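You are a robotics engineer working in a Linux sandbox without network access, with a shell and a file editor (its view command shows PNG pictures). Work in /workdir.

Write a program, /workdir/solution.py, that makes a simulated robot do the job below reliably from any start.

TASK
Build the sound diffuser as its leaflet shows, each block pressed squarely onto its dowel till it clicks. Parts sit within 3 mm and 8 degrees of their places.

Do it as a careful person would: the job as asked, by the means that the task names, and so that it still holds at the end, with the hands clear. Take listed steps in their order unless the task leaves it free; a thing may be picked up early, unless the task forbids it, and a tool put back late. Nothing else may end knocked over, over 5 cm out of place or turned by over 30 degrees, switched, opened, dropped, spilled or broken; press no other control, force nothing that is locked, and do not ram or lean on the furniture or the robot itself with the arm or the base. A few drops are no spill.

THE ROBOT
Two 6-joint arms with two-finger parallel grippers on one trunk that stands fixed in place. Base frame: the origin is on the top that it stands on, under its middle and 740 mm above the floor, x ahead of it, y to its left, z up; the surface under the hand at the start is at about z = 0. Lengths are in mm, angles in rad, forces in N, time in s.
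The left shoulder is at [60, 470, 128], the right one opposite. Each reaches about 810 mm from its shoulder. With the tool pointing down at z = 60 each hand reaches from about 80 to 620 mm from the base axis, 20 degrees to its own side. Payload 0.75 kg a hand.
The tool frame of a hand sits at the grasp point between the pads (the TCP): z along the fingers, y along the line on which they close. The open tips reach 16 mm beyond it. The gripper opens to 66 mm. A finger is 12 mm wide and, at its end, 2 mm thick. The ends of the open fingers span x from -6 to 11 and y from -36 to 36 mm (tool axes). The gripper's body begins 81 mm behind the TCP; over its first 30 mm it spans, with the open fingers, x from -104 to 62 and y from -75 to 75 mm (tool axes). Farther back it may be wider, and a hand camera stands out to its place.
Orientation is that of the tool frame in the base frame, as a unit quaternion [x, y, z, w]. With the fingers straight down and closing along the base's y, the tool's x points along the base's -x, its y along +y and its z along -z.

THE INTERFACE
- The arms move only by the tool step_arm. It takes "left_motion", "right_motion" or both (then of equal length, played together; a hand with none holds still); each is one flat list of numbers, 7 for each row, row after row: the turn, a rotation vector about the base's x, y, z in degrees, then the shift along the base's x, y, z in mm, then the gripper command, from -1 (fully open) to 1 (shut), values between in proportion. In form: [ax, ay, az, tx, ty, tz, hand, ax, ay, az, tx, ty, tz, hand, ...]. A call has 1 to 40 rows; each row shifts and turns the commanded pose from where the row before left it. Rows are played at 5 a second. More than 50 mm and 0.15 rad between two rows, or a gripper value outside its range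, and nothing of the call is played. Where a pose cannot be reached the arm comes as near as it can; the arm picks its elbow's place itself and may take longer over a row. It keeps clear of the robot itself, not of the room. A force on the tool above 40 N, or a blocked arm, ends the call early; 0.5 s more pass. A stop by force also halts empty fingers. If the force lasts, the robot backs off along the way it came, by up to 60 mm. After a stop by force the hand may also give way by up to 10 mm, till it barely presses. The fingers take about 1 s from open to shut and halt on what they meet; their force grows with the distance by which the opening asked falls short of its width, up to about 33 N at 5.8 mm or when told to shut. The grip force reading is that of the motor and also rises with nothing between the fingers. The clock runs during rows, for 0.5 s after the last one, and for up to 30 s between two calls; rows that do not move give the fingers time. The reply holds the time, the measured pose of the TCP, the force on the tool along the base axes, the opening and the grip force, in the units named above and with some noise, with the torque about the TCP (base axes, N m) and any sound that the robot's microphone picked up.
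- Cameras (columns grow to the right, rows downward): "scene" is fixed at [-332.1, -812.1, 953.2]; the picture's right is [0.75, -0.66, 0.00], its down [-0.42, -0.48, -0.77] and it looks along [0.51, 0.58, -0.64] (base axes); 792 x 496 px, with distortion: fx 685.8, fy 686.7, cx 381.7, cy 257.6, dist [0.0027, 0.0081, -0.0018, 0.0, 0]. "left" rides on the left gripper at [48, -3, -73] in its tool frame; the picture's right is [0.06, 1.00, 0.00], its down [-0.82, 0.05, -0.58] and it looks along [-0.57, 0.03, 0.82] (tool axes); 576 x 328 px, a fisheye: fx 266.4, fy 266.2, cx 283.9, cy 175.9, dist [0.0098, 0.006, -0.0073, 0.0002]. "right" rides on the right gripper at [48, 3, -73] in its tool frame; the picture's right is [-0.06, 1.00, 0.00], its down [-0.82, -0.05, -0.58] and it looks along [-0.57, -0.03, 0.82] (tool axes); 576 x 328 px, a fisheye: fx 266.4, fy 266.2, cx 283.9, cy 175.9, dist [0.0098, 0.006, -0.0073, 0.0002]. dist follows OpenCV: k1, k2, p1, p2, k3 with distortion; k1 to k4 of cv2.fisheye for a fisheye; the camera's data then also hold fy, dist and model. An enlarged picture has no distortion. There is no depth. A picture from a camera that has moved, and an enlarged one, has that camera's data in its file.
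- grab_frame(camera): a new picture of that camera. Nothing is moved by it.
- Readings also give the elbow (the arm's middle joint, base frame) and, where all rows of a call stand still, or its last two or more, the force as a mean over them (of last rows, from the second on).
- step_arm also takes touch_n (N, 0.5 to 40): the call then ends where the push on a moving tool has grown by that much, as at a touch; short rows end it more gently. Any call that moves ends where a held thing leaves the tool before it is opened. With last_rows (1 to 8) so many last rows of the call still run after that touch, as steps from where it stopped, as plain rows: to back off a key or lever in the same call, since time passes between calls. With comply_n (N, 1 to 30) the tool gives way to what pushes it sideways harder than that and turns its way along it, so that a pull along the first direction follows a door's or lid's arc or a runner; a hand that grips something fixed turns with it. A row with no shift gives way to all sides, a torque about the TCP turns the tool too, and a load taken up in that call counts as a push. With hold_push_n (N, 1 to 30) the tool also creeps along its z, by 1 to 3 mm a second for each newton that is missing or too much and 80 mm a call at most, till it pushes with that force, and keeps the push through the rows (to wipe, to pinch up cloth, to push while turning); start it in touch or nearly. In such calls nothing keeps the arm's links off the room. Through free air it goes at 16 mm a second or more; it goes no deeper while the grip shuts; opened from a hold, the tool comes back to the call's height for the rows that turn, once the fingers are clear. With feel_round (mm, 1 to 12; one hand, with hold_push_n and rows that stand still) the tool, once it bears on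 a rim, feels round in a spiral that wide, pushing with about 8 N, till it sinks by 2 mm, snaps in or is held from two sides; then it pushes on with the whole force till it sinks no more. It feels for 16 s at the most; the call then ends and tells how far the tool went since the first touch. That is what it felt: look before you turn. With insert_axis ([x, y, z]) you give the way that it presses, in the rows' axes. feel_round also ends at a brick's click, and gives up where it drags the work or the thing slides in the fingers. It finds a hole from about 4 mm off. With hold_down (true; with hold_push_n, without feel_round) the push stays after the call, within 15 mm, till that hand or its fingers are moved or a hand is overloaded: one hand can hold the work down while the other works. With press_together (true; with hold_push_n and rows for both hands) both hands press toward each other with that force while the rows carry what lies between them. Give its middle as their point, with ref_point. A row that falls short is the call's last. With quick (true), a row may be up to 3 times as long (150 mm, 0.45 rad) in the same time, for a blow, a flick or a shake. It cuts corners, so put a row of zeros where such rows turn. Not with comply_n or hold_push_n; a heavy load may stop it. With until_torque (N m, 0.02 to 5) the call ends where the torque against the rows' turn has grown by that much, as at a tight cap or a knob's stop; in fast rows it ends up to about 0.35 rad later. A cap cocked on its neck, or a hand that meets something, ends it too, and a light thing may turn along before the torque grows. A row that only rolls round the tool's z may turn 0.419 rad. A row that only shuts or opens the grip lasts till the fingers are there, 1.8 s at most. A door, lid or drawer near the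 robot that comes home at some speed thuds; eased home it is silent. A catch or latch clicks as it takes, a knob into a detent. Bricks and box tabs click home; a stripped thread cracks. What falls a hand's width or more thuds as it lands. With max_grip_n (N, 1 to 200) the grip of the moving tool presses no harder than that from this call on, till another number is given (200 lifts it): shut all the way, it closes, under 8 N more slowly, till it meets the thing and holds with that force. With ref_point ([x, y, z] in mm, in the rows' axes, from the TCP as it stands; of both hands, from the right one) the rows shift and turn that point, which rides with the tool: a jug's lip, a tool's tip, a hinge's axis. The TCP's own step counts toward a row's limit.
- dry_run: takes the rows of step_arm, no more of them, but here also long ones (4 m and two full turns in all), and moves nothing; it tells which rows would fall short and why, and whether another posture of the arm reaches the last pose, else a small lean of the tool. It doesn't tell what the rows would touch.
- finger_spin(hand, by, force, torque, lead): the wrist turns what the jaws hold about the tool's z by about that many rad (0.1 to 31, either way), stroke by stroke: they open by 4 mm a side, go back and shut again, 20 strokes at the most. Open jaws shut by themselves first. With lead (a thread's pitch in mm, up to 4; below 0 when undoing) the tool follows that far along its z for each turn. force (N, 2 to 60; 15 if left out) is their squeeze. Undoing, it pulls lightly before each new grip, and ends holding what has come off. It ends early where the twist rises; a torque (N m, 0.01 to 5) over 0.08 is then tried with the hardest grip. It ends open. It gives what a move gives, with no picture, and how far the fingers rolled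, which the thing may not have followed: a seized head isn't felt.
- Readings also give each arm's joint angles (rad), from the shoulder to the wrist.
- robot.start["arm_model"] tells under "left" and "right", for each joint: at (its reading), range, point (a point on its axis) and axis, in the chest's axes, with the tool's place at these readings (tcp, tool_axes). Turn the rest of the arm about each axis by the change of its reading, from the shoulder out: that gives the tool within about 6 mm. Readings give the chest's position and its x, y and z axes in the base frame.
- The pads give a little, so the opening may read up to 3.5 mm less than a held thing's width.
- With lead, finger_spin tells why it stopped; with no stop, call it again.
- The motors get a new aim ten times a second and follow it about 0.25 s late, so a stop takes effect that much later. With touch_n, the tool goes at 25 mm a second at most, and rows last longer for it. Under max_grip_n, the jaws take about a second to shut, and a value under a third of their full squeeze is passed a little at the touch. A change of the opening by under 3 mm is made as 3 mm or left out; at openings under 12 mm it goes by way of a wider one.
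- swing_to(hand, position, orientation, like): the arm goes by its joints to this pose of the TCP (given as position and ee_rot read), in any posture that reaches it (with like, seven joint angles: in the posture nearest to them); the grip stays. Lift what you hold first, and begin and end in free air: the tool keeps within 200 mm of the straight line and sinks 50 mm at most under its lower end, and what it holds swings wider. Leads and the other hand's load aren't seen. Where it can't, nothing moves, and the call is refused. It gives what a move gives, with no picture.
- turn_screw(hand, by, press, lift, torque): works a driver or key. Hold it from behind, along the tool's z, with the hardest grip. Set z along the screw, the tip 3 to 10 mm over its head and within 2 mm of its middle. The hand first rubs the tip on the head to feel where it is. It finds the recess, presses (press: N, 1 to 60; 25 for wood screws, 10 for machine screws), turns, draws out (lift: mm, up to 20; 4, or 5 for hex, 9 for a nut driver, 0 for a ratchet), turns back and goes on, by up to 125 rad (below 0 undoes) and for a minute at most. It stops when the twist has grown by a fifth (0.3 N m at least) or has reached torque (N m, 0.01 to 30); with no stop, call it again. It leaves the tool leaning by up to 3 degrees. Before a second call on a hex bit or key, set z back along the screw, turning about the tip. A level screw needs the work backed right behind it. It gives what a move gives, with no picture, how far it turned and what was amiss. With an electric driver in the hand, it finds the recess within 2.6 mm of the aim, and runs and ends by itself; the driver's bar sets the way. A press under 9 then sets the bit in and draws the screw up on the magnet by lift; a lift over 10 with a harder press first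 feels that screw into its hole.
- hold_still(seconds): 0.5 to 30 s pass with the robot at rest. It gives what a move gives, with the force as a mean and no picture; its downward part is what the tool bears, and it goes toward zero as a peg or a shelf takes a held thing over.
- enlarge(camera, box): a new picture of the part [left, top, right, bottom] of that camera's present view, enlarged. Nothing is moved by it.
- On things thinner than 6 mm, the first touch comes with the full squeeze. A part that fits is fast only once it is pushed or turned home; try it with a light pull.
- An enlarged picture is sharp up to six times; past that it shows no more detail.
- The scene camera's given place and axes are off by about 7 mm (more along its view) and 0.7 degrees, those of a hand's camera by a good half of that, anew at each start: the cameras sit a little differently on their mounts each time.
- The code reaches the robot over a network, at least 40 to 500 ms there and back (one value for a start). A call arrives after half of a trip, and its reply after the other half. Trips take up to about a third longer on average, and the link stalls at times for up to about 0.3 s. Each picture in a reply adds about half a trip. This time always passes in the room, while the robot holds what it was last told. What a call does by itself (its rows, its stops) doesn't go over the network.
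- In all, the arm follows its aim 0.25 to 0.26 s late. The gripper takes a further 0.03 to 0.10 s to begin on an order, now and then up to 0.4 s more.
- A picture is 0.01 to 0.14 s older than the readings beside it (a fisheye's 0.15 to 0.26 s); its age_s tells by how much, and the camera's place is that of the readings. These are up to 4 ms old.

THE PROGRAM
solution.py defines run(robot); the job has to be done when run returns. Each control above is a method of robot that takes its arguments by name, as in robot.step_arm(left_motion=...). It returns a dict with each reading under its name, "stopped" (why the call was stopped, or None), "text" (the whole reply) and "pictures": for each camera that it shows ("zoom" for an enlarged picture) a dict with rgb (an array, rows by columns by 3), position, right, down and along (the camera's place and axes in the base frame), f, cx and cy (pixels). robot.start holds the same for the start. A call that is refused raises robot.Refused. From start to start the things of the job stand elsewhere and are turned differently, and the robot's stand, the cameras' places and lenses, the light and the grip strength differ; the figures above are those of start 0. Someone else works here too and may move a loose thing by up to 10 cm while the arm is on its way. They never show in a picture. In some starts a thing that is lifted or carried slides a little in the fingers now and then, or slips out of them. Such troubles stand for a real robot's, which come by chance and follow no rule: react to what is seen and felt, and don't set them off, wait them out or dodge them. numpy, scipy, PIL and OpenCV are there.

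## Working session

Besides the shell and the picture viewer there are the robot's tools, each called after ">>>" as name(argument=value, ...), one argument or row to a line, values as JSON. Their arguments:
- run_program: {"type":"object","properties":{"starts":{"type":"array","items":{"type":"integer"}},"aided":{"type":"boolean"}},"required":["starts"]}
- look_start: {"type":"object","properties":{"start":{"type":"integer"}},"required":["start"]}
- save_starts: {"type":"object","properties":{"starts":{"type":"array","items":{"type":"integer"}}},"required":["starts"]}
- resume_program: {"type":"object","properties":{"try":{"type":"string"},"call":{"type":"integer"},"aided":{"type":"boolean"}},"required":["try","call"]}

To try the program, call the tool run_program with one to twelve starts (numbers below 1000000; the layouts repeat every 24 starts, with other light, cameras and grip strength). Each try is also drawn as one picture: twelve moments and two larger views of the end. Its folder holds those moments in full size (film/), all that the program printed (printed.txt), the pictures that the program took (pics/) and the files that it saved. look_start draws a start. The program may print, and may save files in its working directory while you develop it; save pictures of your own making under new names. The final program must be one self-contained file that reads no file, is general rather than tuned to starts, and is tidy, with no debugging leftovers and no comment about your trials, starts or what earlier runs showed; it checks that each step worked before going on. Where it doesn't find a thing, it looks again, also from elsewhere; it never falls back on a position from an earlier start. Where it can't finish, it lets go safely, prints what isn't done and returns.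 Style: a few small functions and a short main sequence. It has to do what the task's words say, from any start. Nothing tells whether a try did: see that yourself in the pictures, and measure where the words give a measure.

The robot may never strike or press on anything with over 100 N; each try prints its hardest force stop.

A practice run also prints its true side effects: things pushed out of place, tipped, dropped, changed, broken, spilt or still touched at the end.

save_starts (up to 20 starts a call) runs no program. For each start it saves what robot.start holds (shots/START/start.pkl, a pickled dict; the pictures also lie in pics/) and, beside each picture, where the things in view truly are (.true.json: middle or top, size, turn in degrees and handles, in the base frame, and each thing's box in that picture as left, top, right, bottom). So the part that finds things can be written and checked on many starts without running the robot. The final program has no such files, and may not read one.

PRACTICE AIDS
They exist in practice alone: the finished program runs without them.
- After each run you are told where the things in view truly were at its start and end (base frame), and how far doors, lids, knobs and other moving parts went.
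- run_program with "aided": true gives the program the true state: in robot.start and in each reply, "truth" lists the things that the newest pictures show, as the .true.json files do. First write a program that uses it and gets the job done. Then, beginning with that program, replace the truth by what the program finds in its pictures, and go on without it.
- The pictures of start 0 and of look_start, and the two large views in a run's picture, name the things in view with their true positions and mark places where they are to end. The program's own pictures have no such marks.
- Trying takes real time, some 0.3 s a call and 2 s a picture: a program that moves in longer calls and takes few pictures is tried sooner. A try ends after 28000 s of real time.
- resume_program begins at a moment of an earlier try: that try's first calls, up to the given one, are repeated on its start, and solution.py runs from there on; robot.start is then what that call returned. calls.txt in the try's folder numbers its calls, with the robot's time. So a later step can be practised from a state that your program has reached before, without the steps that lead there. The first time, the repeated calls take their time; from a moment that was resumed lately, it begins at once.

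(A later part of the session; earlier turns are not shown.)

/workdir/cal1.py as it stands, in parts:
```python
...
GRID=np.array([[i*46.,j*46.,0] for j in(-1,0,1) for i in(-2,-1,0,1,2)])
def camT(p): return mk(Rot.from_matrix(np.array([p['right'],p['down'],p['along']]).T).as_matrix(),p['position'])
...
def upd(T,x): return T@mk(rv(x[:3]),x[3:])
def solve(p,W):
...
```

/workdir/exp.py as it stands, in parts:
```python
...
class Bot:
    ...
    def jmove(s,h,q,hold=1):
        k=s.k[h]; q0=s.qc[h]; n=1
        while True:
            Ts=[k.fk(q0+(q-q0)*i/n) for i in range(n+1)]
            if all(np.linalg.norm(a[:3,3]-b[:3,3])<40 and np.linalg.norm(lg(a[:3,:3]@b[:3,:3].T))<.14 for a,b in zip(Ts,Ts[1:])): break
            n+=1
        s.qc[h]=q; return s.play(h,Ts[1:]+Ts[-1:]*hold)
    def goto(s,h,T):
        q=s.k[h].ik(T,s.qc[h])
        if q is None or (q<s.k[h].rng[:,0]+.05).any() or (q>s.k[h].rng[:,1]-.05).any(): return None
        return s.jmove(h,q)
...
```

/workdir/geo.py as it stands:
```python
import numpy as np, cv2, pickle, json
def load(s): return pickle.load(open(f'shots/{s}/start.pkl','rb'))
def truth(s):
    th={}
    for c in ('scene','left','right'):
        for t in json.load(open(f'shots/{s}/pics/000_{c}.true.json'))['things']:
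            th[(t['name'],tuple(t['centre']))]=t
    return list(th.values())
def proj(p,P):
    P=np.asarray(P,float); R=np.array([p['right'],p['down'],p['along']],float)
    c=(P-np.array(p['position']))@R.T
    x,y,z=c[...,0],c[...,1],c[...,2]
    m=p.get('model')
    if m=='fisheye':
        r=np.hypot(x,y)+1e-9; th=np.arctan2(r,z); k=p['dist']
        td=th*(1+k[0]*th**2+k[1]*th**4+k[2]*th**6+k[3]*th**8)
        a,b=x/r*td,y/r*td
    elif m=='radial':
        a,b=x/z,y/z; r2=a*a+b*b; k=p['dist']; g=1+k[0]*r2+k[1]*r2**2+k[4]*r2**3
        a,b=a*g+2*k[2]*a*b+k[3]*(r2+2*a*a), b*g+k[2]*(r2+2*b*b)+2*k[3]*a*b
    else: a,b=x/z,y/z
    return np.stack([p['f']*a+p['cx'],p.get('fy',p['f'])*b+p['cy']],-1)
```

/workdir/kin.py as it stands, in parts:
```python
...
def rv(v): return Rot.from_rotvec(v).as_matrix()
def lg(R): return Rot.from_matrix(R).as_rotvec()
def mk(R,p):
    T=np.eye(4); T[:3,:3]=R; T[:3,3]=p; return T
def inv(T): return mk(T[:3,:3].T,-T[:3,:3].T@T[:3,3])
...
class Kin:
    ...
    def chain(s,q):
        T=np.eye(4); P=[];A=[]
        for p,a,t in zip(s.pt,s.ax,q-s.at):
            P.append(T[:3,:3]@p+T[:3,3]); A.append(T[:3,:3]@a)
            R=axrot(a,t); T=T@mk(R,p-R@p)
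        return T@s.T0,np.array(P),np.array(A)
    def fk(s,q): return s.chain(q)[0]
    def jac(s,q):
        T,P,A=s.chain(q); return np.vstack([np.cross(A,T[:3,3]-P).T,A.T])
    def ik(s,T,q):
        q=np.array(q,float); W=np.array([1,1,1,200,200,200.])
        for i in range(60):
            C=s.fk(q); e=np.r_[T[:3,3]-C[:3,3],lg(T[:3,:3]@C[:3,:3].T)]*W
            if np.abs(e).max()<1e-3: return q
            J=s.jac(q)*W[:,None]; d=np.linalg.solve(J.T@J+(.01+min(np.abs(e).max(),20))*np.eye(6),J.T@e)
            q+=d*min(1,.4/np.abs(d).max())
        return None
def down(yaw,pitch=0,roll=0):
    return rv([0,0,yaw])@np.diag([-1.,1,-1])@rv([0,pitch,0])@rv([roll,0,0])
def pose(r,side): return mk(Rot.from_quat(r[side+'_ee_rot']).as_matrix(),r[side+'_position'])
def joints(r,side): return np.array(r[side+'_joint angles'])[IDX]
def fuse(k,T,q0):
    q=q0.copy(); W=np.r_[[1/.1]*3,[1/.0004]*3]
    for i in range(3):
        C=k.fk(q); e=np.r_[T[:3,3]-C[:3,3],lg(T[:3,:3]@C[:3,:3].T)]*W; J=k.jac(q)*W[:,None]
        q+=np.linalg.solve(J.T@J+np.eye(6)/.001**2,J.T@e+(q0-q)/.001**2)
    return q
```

View /tmp/a.png

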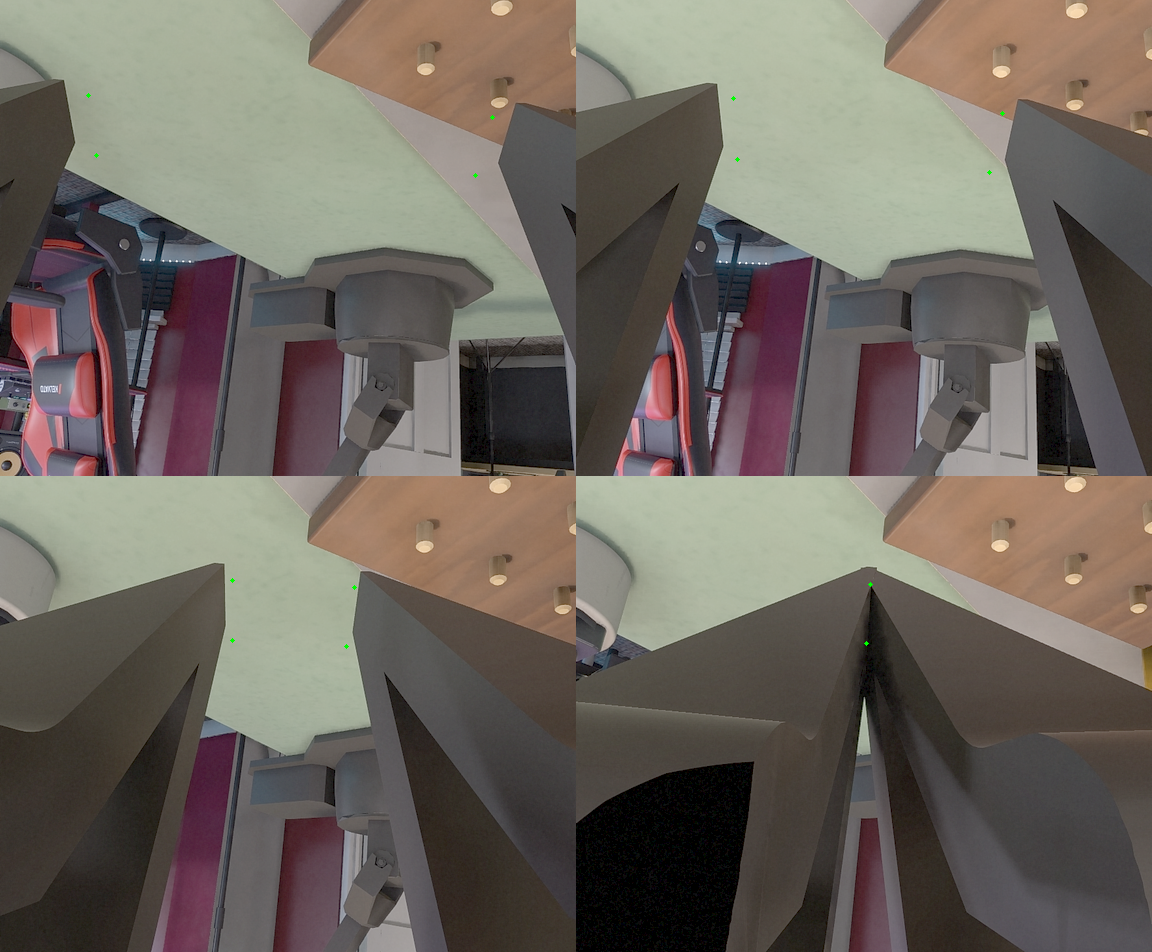

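```bash
cd /workdir; cat > cal4.py <<'E'
from cal1 import *
def gtorque(k,q):
    T,P,A=k.chain(q); com=[(P[1]+P[2])/2,(P[2]+P[4])/2,T[:3,3]-T[:3,2]*130]; m=[.8,.7,.9]; first=[1,2,5]
    tau=np.zeros(6)
    for c,mm,f in zip(com,m,first):
        for j in range(f+1): tau[j]+=A[j]@np.cross(c-P[j],[0,0,-9.81*mm])/1000
    return tau
for run in sys.argv[1:]:
  D=pickle.load(open(f'runs/{run}/cal.pkl','rb'))
  for h in('right','left'):
    k=Kin(D['start'],h); O=[o for o in D['out'] if o['h']==h]
    Q=np.array([fuse(k,pose(o['r'],h),joints(o['r'],h)) for o in O]); tau=np.array([gtorque(k,q) for q in Q])
    dq=np.diff(np.vstack([Q[0],Q]),axis=0); sg=np.sign(dq); ok=(np.abs(dq)>.04)&(Q[:,2:3]>.5)
    S0=k.fk(joints(D['start'],h))
    def err(x):
        E=[]
        for o,q in zip(O,Q):
            T=k.fk(o['qc']); T=mk(T[:3,:3]@rv(x[:3]),T[:3,3]+x[3:6]); C=k.fk(q)
            E.append(np.linalg.solve(k.jac(q),np.r_[T[:3,3]-C[:3,3],lg(T[:3,:3]@C[:3,:3].T)]))
        return np.array(E)
    def res(x): return ((err(x)-sg*x[6:12]+tau*x[12:18])*ok).ravel()*1e3
    f=least_squares(lambda x:np.r_[res(x),x[12:]*1],np.zeros(18),x_scale=[.01]*3+[1]*3+[.01]*12,loss='soft_l1'); x=f.x
    print(run,h,'rms',res(x).reshape(-1,6).std(0),'\n  cmd0 R',np.degrees(lg(S0[:3,:3]@rv(x[:3])@down(0).T)),'dp',x[3:6],'\n  dead',x[6:12]*1e3,'sag',x[12:]*1e3,'tau',tau.mean(0))
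    W=np.array([k.jac(q).T@np.r_[np.array(o['r'][h+'_ft_force'])/1000,o['r'][h+'_ft_torque']] for o,q in zip(O,Q)])
    print('  fric torque',((W*sg*ok).sum(0)/ok.sum(0)),'bias',((W*ok).sum(0)/ok.sum(0)))
E
python3 cal4.py 005_start7 005_start12
```

```text
005_start7 right rms [1.99 2.86 6.07 2.78 3.64 3.76] 
  cmd0 R [ 0.11  0.44 -0.41] dp [-0.76 -2.92  9.34] 
  dead [ 4.81 13.43  1.53  2.04 -2.29  5.46] sag [ -0.     4.44   0.28  20.08 -20.93  42.81] tau [ 0.    7.44  3.72 -0.01  0.11 -0.  ]
  fric torque [-0.25  1.03 -3.97 -0.02  2.77 -0.1 ] bias [-0.04  0.49 -0.22 -0.03 -0.15  0.  ]
005_start7 left rms [2.49 3.88 5.64 2.14 3.54 3.49] 
  cmd0 R [0.01 0.15 0.08] dp [-1.16  1.75  6.58] 
  dead [ 3.98 12.97  7.75  1.52  1.49  6.57] sag [  -0.      3.3     1.9    22.34   -3.55 -619.97] tau [ 0.    6.91  3.74 -0.04  0.12 -0.  ]
  fric torque [-0.37  0.8  -3.12 -0.08  2.32 -0.09] bias [-0.33  0.77  0.66 -0.01  0.6  -0.01]
005_start12 right rms [ 27.88  37.51  51.24  61.06  41.78 192.31] 
  cmd0 R [-6.33  1.44  4.34] dp [-29.3  -19.44  37.58] 
  dead [ 10.03  -0.74 -38.24   7.32  -3.16 -18.9 ] sag [    0.      11.37     0.11    52.89 -1172.7    -69.73] tau [ 0.    7.41  3.7   0.    0.09 -0.  ]
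  fric torque [-0.23  0.88 -3.65 -0.02  1.78 -0.12] bias [-0.09  0.56 -0.17 -0.1  -0.24 -0.  ]
005_start12 left rms [2.83 4.87 7.55 3.2  5.2  3.66] 
  cmd0 R [-0.26  0.13  0.  ] dp [-1.27  0.9   5.84] 
  dead [ 5.37 14.46  9.9   1.5   3.28  6.12] sag [  0.     3.72  -0.34  24.17  10.7  141.92] tau [ 0.    6.85  3.71 -0.02  0.1   0.  ]
  fric torque [-0.4   0.72 -3.27  0.01  2.45 -0.13] bias [-0.21  0.56  0.05  0.08 -0.06 -0.04]
```

```bash
cd /workdir; cat > solution.py <<'E'
import sys; sys.path.insert(0,'/workdir')
from exp import *
def run(robot):
    b=Bot(robot); h='right'; k=b.k[h]; out=[]
    b.cmd[h]=mk(down(0),b.cmd[h][:3,3]+[0,0,6]); b.qc[h]=k.ik(b.cmd[h],b.qc[h])
    b.goto('left',mk(down(-.8),[250,400,260]))
    for T in (mk(down(.3),[330,-200,150]),mk(down(0,-.3),[400,0,150])):
        b.goto(h,T); q0=b.qc[h].copy()
        amp=np.array([.016,.024,.024,.016,.016,.016])
        for t in list(np.arange(0,1.01,.2))+list(np.arange(.9,-1.01,-.1))+list(np.arange(-.9,1.01,.1)):
            b.jmove(h,q0+amp*t,hold=1); out.append((amp*t,fuse(k,pose(b.r,h),joints(b.r,h))-q0,b.r[h+'_ft_force']))
    pickle.dump(out,open('log.pkl','wb'))
E
```

```text
(no output)
```

>>> run_program(
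  starts=[0,25],
)

```text
start 0: the program ran to its end; ended at 102 s after 95 calls; force stops 0; side effects: none; picture: runs/007_start0/film.png
truly, at the start (base frame, mm): diffuser panel middle [382.0, -97.0, 25.0], turned 26.0 degrees; red diffuser block middle [468.0, 210.0, 31.0], turned 140.0 degrees; yellow diffuser block middle [320.0, -351.0, 34.0], turned 121.0 degrees; black diffuser block middle [490.0, 101.0, 31.0], turned 44.0 degrees; white diffuser block middle [258.0, 159.0, 24.0], turned 94.0 degrees; teal diffuser block middle [397.0, -282.0, 44.0], turned -99.0 degrees; white diffuser block middle [356.0, 299.0, 24.0], turned 11.0 degrees; black diffuser block middle [477.0, -283.0, 64.0], turned -88.0 degrees; teal diffuser block middle [262.0, 278.0, 31.0], turned 130.0 degrees; red diffuser block middle [502.0, -357.0, 31.0], turned -3.0 degrees; yellow diffuser block middle [381.0, -463.0, 34.0], turned 97.0 degrees; teal diffuser block middle [423.0, -364.0, 31.0], turned 106.0 degrees; white diffuser block middle [320.0, 208.0, 24.0], turned -92.0 degrees; yellow diffuser block middle [317.0, -282.0, 34.0], turned -97.0 degrees; black diffuser block middle [398.0, 101.0, 31.0], turned 140.0 degrees; red diffuser block middle [387.0, 186.0, 31.0], turned -58.0 degrees
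truly, at the end (base frame, mm): diffuser panel middle [382.0, -97.0, 25.0], turned 26.0 degrees; red diffuser block middle [468.0, 210.0, 31.0], turned 140.0 degrees; yellow diffuser block middle [320.0, -351.0, 34.0], turned 121.0 degrees; black diffuser block middle [490.0, 101.0, 31.0], turned 44.0 degrees; white diffuser block middle [258.0, 159.0, 24.0], turned 94.0 degrees; teal diffuser block middle [397.0, -282.0, 44.0], turned -99.0 degrees; white diffuser block middle [356.0, 299.0, 24.0], turned 11.0 degrees; black diffuser block middle [477.0, -283.0, 64.0], turned -88.0 degrees; teal diffuser block middle [262.0, 278.0, 31.0], turned 130.0 degrees; red diffuser block middle [502.0, -357.0, 31.0], turned -3.0 degrees; yellow diffuser block middle [381.0, -463.0, 34.0], turned 97.0 degrees; teal diffuser block middle [423.0, -364.0, 31.0], turned 106.0 degrees; white diffuser block middle [320.0, 208.0, 24.0], turned -92.0 degrees; yellow diffuser block middle [317.0, -282.0, 34.0], turned -97.0 degrees; black diffuser block middle [398.0, 101.0, 31.0], turned 140.0 degrees; red diffuser block middle [387.0, 186.0, 31.0], turned -58.0 degrees

start 25: the program ran to its end; ended at 118 s after 95 calls; force stops 0; side effects: none; picture: runs/007_start25/film.png
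truly, at the start (base frame, mm): diffuser panel middle [348.0, -138.0, 25.0], turned 176.0 degrees; red diffuser block middle [505.0, 224.0, 31.0], turned -27.0 degrees; yellow diffuser block middle [370.0, -409.0, 34.0], turned -75.0 degrees; black diffuser block middle [466.0, 326.0, 31.0], turned 119.0 degrees; white diffuser block middle [297.0, 144.0, 24.0], turned -94.0 degrees; teal diffuser block middle [398.0, -330.0, 31.0], turned 93.0 degrees; white diffuser block middle [378.0, 211.0, 24.0], turned -80.0 degrees; black diffuser block middle [510.0, -292.0, 31.0], turned 11.0 degrees; teal diffuser block middle [325.0, 304.0, 31.0], turned -119.0 degrees; red diffuser block middle [485.0, -372.0, 31.0], turned 90.0 degrees; yellow diffuser block middle [446.0, -442.0, 34.0], turned 179.0 degrees; teal diffuser block middle [315.0, -510.0, 29.0], turned -90.0 degrees; white diffuser block middle [223.0, 82.0, 24.0], turned -28.0 degrees; yellow diffuser block middle [315.0, -285.0, 34.0], turned -97.0 degrees; black diffuser block middle [481.0, 112.0, 31.0], turned 47.0 degrees; red diffuser block middle [455.0, 26.0, 31.0], turned -26.0 degrees
truly, at the end (base frame, mm): diffuser panel middle [348.0, -138.0, 25.0], turned 176.0 degrees; red diffuser block middle [505.0, 224.0, 31.0], turned -27.0 degrees; yellow diffuser block middle [370.0, -409.0, 34.0], turned -75.0 degrees; black diffuser block middle [466.0, 326.0, 31.0], turned 119.0 degrees; white diffuser block middle [297.0, 144.0, 24.0], turned -94.0 degrees; teal diffuser block middle [398.0, -330.0, 31.0], turned 93.0 degrees; white diffuser block middle [378.0, 211.0, 24.0], turned -80.0 degrees; black diffuser block middle [510.0, -292.0, 31.0], turned 11.0 degrees; teal diffuser block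 middle [325.0, 304.0, 31.0], turned -119.0 degrees; red diffuser block middle [485.0, -372.0, 31.0], turned 90.0 degrees; yellow diffuser block middle [446.0, -442.0, 34.0], turned 179.0 degrees; teal diffuser block middle [315.0, -510.0, 29.0], turned -90.0 degrees; white diffuser block middle [223.0, 82.0, 24.0], turned -28.0 degrees; yellow diffuser block middle [315.0, -285.0, 34.0], turned -97.0 degrees; black diffuser block middle [481.0, 112.0, 31.0], turned 47.0 degrees; red diffuser block middle [455.0, 26.0, 31.0], turned -26.0 degrees
```

```bash
cd /workdir; python3 -c "import matplotlib; print(matplotlib.__version__)"; pip list 2>/dev/null | head -40; cat > plot.py <<'E'
import cv2,numpy as np
def plot(series,w=260,h=260,title=''):
    im=np.full((h,w,3),255,'u1'); A=np.vstack([np.c_[x,y] for x,y in series]); lo,hi=A.min(0),A.max(0)+1e-9
    for (x,y),c in zip(series,[(200,0,0),(0,0,200),(0,150,0),(0,150,200),(150,0,150),(0,0,0)]*5):
        P=((np.c_[x,y]-lo)/(hi-lo)*[w-40,-(h-40)]+[20,h-20]).astype(int); cv2.polylines(im,[P],False,c,1,cv2.LINE_AA)
        for p in P: cv2.circle(im,tuple(int(a) for a in p),1,c,-1)
    cv2.putText(im,f'{title} x[{lo[0]:.3g},{hi[0]:.3g}] y[{lo[1]:.3g},{hi[1]:.3g}]',(2,12),0,.38,(0,0,0)); return im
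E
python3 -c "
from plot import *; import pickle,glob
rows=[]
for f in sorted(glob.glob('runs/007*/log.pkl')):
    o=pickle.load(open(f,'rb')); n=len(o)//2
    for oo in (o[:n],o[n:]):
        c=np.array([a[0] for a in oo])*1e3; r=np.array([a[1] for a in oo])*1e3
        rows.append(np.hstack([plot([(c[:,j],r[:,j])],h=200,title=f'J{j+1}') for j in range(6)]))
        e=c-r; print('half width',((e[-8:].mean(0)-e[18:26].mean(0))/2).round(1),'sag',((e[-8:].mean(0)+e[18:26].mean(0))/2).round(1))
cv2.imwrite('/tmp/a.png',np.vstack(rows))"
```

```text
half width [5.3 9.9 3.  1.  3.5 1.4] sag [  0.4 -11.1  -1.3  -1.2  -9.    8.4]
half width [ 5.3 12.6 -1.1  1.9  3.   0.8] sag [  1.  -23.    3.3  -2.   -9.   12.3]
half width [ 4.7 10.1  5.2  1.7  2.2  4.9] sag [  0.9 -15.6  -1.1  -0.8  -8.2   5.4]
half width [ 5.2 15.7 -6.3  2.6  5.1 -0.1] sag [  0.9 -24.9   1.4  -3.7  -8.2   9.8]Traceback (most recent call last):
  File "<string>", line 1, in <module>
    import matplotlib; print(matplotlib.__version__)
    ^^^^^^^^^^^^^^^^^
ModuleNotFoundError: No module named 'matplotlib'
```

View /tmp/a.png

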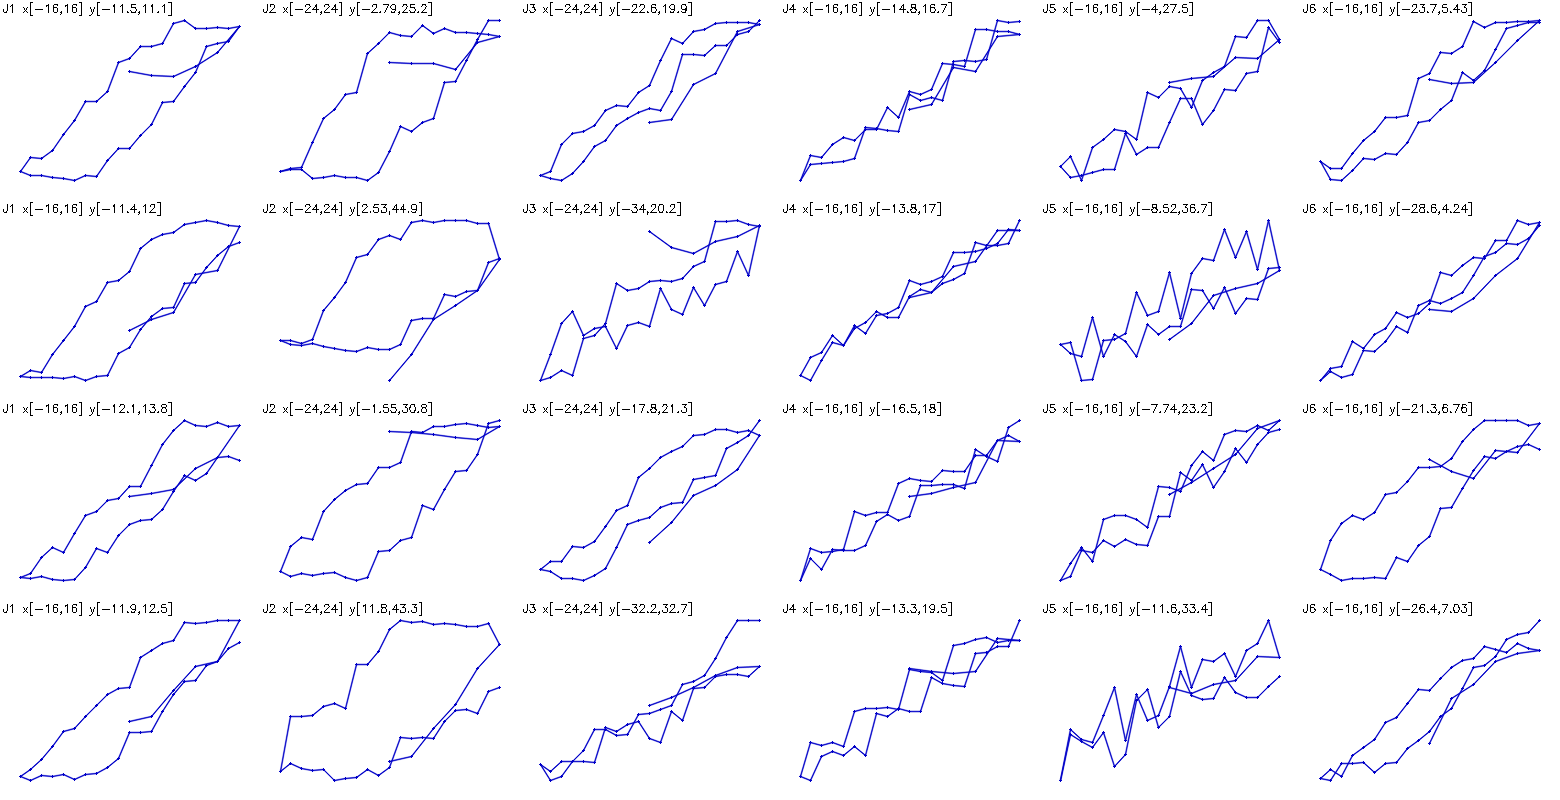

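```bash
cd /workdir
cat > cal5.py <<'E'
from cal1 import *
def gtorque(k,q):
    T,P,A=k.chain(q); com=[(P[1]+P[2])/2,(P[2]+P[4])/2,T[:3,3]-T[:3,2]*130]; m=[.8,.7,.9]; first=[1,2,5]
    tau=np.zeros(6)
    for c,mm,f in zip(com,m,first):
        for j in range(f+1): tau[j]+=A[j]@np.cross(c-P[j],[0,0,-9.81*mm])/1000
    return tau
def fkb(k,Q):
    T=np.tile(np.eye(4),(len(Q),1,1))
    for j in range(6):
        M=np.tile(np.eye(4),(len(Q),1,1)); M[:,:3,:3]=rv(k.ax[j]*(Q[:,j:j+1]-k.at[j])); M[:,:3,3]=k.pt[j]-M[:,:3,:3]@k.pt[j]; T=T@M
    return T@k.T0
for run in sys.argv[1:]:
  D=pickle.load(open(f'runs/{run}/cal.pkl','rb')); A={}
  for h in('right','left'):
    k=Kin(D['start'],h); O=[o for o in D['out'] if o['h']==h]
    Cm=[inv(pose(o['r'],h))@camT(o['pic']) for o in O]; C0=mk(Rot.from_matrix([c[:3,:3] for c in Cm]).mean().as_matrix(),np.mean([c[:3,3] for c in Cm],0))
    Q=np.array([fuse(k,camT(o['pic'])@inv(C0),joints(o['r'],h)) for o in O])
    sg=np.tanh(np.diff(np.vstack([Q[0],Q]),axis=0)/.02)
    tau=np.array([gtorque(k,q) for q in Q]); fix=inv(fkb(k,Q)[0]); fix=np.array([inv(a)@camT(o['pic'])@inv(C0) for a,o in zip(fkb(k,Q),O)])
    A[h]=(k,O,C0,Q,tau,sg,np.array([(o['U']-[o['pic']['cx'],o['pic']['cy']])/o['pic']['f'] for o in O]),np.array([o['ok'] for o in O]),fix)
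  for name,use in (('off',[]),('sag',[0]),('bl',[1]),('scale',[2]),('base',[3]),('f',[4]),('sgn',[5]),('all',[0,1,2,3,4,5])):
        m=np.isin(range(6),use)[:,None]
        def res(X):
            out=[];pr=[]; W=D['W']@mk(rv(X[:3]),X[3:6]); P=GRID@W[:3,:3].T+W[:3,3]
            for h,x in zip(A,X[6:].reshape(2,-1)):
                k,O,C0,Q,tau,SG,U,ok,fix=A[h]; e=x[12:].reshape(6,6)*m
                T=mk(rv(e[3,:3]),e[3,3:]*1000)@fkb(k,Q+x[:6]+e[0]*tau+e[1]*SG+e[2]*(Q-Q.mean(0))+e[5]*np.tanh(tau/.02))@fix@upd(C0,x[6:12])
                c=np.einsum('nki,nij->nkj',P-T[:,None,:3,3],T[:,:3,:3])
                out.append((((c[...,:2]/c[...,2:])*(1+e[4,0])+e[4,1:3]-U)*500)[ok].ravel())
                pr+=[x[6:9]/.007*.2,x[9:12]/5*.2,x[12:]/.02*.2]
            res.n=sum(map(len,out))
            return np.r_[np.concatenate(out),np.concatenate(pr),X[:2]/.002,X[5]/1]
        f=least_squares(res,np.zeros(6+96),x_scale=[.01]*3+[1]*3+([.01]*9+[1]*3+[.01]*36)*2,loss='soft_l1',f_scale=.5,max_nfev=15); X=f.x
        print(run,name,'mad px %.3f'%np.mean(np.abs(f.fun[:res.n])),'W',np.degrees(X[:3]),X[3:6])
        for x in X[6:].reshape(2,-1):
            if len(use)==1: print('      ',x[12:].reshape(6,6)[use[0]]*1e3,end='')
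            if len(use)==0: print('      ',np.degrees(x[:9]),x[9:12],end='')
        print()
E
python3 cal5.py 005_start7 005_start12
```

```text
005_start7 off mad px 0.579 W [-0.01  0.08  0.99] [1.1  5.8  0.13]
       [ 0.45  0.14 -0.16 -0.26 -0.5   0.39 -0.23  0.05  0.46] [-0.06  4.32  6.89]       [-0.98  0.31 -0.5   1.19  2.08 -0.46 -0.05 -0.07  0.57] [-0.35 -3.04 -1.15]
005_start7 sag mad px 0.568 W [0.04 0.11 1.05] [0.66 5.82 0.73]
       [ 0.   -0.51  2.81 -3.7  -5.2   0.01]       [-0.    0.13 -1.94 -2.25  5.42  0.01]
005_start7 bl mad px 0.496 W [0.01 0.12 0.89] [1.55 6.17 0.43]
       [ 0.28  0.45  0.55 -0.57  0.48 -1.11]       [ 0.22 -0.02 -0.09 -0.3   0.01 -0.92]
005_start7 scale mad px 0.542 W [-0.01  0.11  1.02] [0.48 6.83 0.06]
       [ 5.03  0.51 -1.29 -3.52 -6.51 -0.12]       [ 0.   -3.16 -1.94  0.39 -4.52 -0.55]
005_start7 base mad px 0.577 W [-0.    0.13  0.94] [-0.13  6.18  0.  ]
       [ 0.6  -0.72 -0.   -0.15  1.15  0.3 ]       [ 2.49  1.36 -0.01 -0.14 -1.18 -1.65]
005_start7 f mad px 0.576 W [-0.    0.07  0.98] [1.07 5.77 0.15]
       [ 3.42 -2.09  0.47 -0.   -0.    0.  ]       [ 0.09 -1.39 -0.2   0.    0.    0.  ]
005_start7 sgn mad px 0.883 W [-0.2   0.21  0.99] [0.16 4.1  0.03]
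       [ 0.    5.26 -4.03 -2.23  1.53  0.09]       [ 0.    3.52 -5.08  0.01 -0.55  0.26]
005_start7 all mad px 0.865 W [0.   0.15 0.51] [0.03 0.21 0.02]

005_start12 off mad px 0.435 W [ 0.15 -0.    0.06] [-0.85  5.18  0.26]
       [-0.61  0.08 -0.32  1.98  1.21 -0.67 -0.54  0.28  0.62] [ 3.14 -1.53  9.33]       [-1.31 -0.13  0.2   2.72  1.63 -1.26  0.35  0.33 -0.13] [-0.27 -0.03  1.21]
005_start12 sag mad px 0.905 W [0.04 0.04 0.16] [ 0.82  0.51 -0.27]
       [  0.     1.85  -1.37 -16.03  -6.18   0.  ]       [ 0.    0.23  0.03 -0.46 -3.46  0.  ]
005_start12 bl mad px 0.900 W [-0.01  0.02  0.06] [ 1.32  1.17 -0.17]
       [-0.23 -0.69 -1.32  2.05  0.44  1.38]       [0.41 0.4  0.58 0.85 0.47 0.2 ]
005_start12 scale mad px 0.335 W [ 0.16 -0.01  0.15] [-0.45  4.91  0.62]
       [ 3.22  3.14  0.14 -2.45  1.06 -0.21]       [6.39 6.03 5.82 6.45 5.76 0.42]
005_start12 base mad px 1.205 W [0.17 0.07 0.06] [ 0.05 -0.03 -0.04]
       [-0.98  1.89 -2.95  0.5   1.7   1.75]       [-0.66  0.25  3.78  2.77  3.03  2.31]
005_start12 f mad px 0.401 W [ 0.13 -0.02  0.15] [-1.41  5.94  0.28]
       [-3.78  0.79 -3.01  0.   -0.    0.  ]       [-0.52 -0.36 -1.43  0.    0.    0.  ]
005_start12 sgn mad px 0.652 W [-0.07 -0.1   0.06] [ 1.55  1.89 -0.05]
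       [ 0.    3.06 -1.29 -0.83 -2.64  0.03]       [ 0.   -0.22  1.56 -0.52 -0.49  0.24]
005_start12 all mad px 0.489 W [ 0.01 -0.05 -0.01] [ 0.03 -0.    0.03]
```

```bash
cd /workdir; python3 -c "
import cv2,numpy as np
a=[cv2.imread(f'runs/004_start0/pics/{n}_zoom.png') for n in ('065','066')]
cv2.imwrite('/tmp/a.png',np.hstack(a))"; df -h /workdir | tail -1
```

```text
/dev/vda        252G  1.7G   80G   2% /
```

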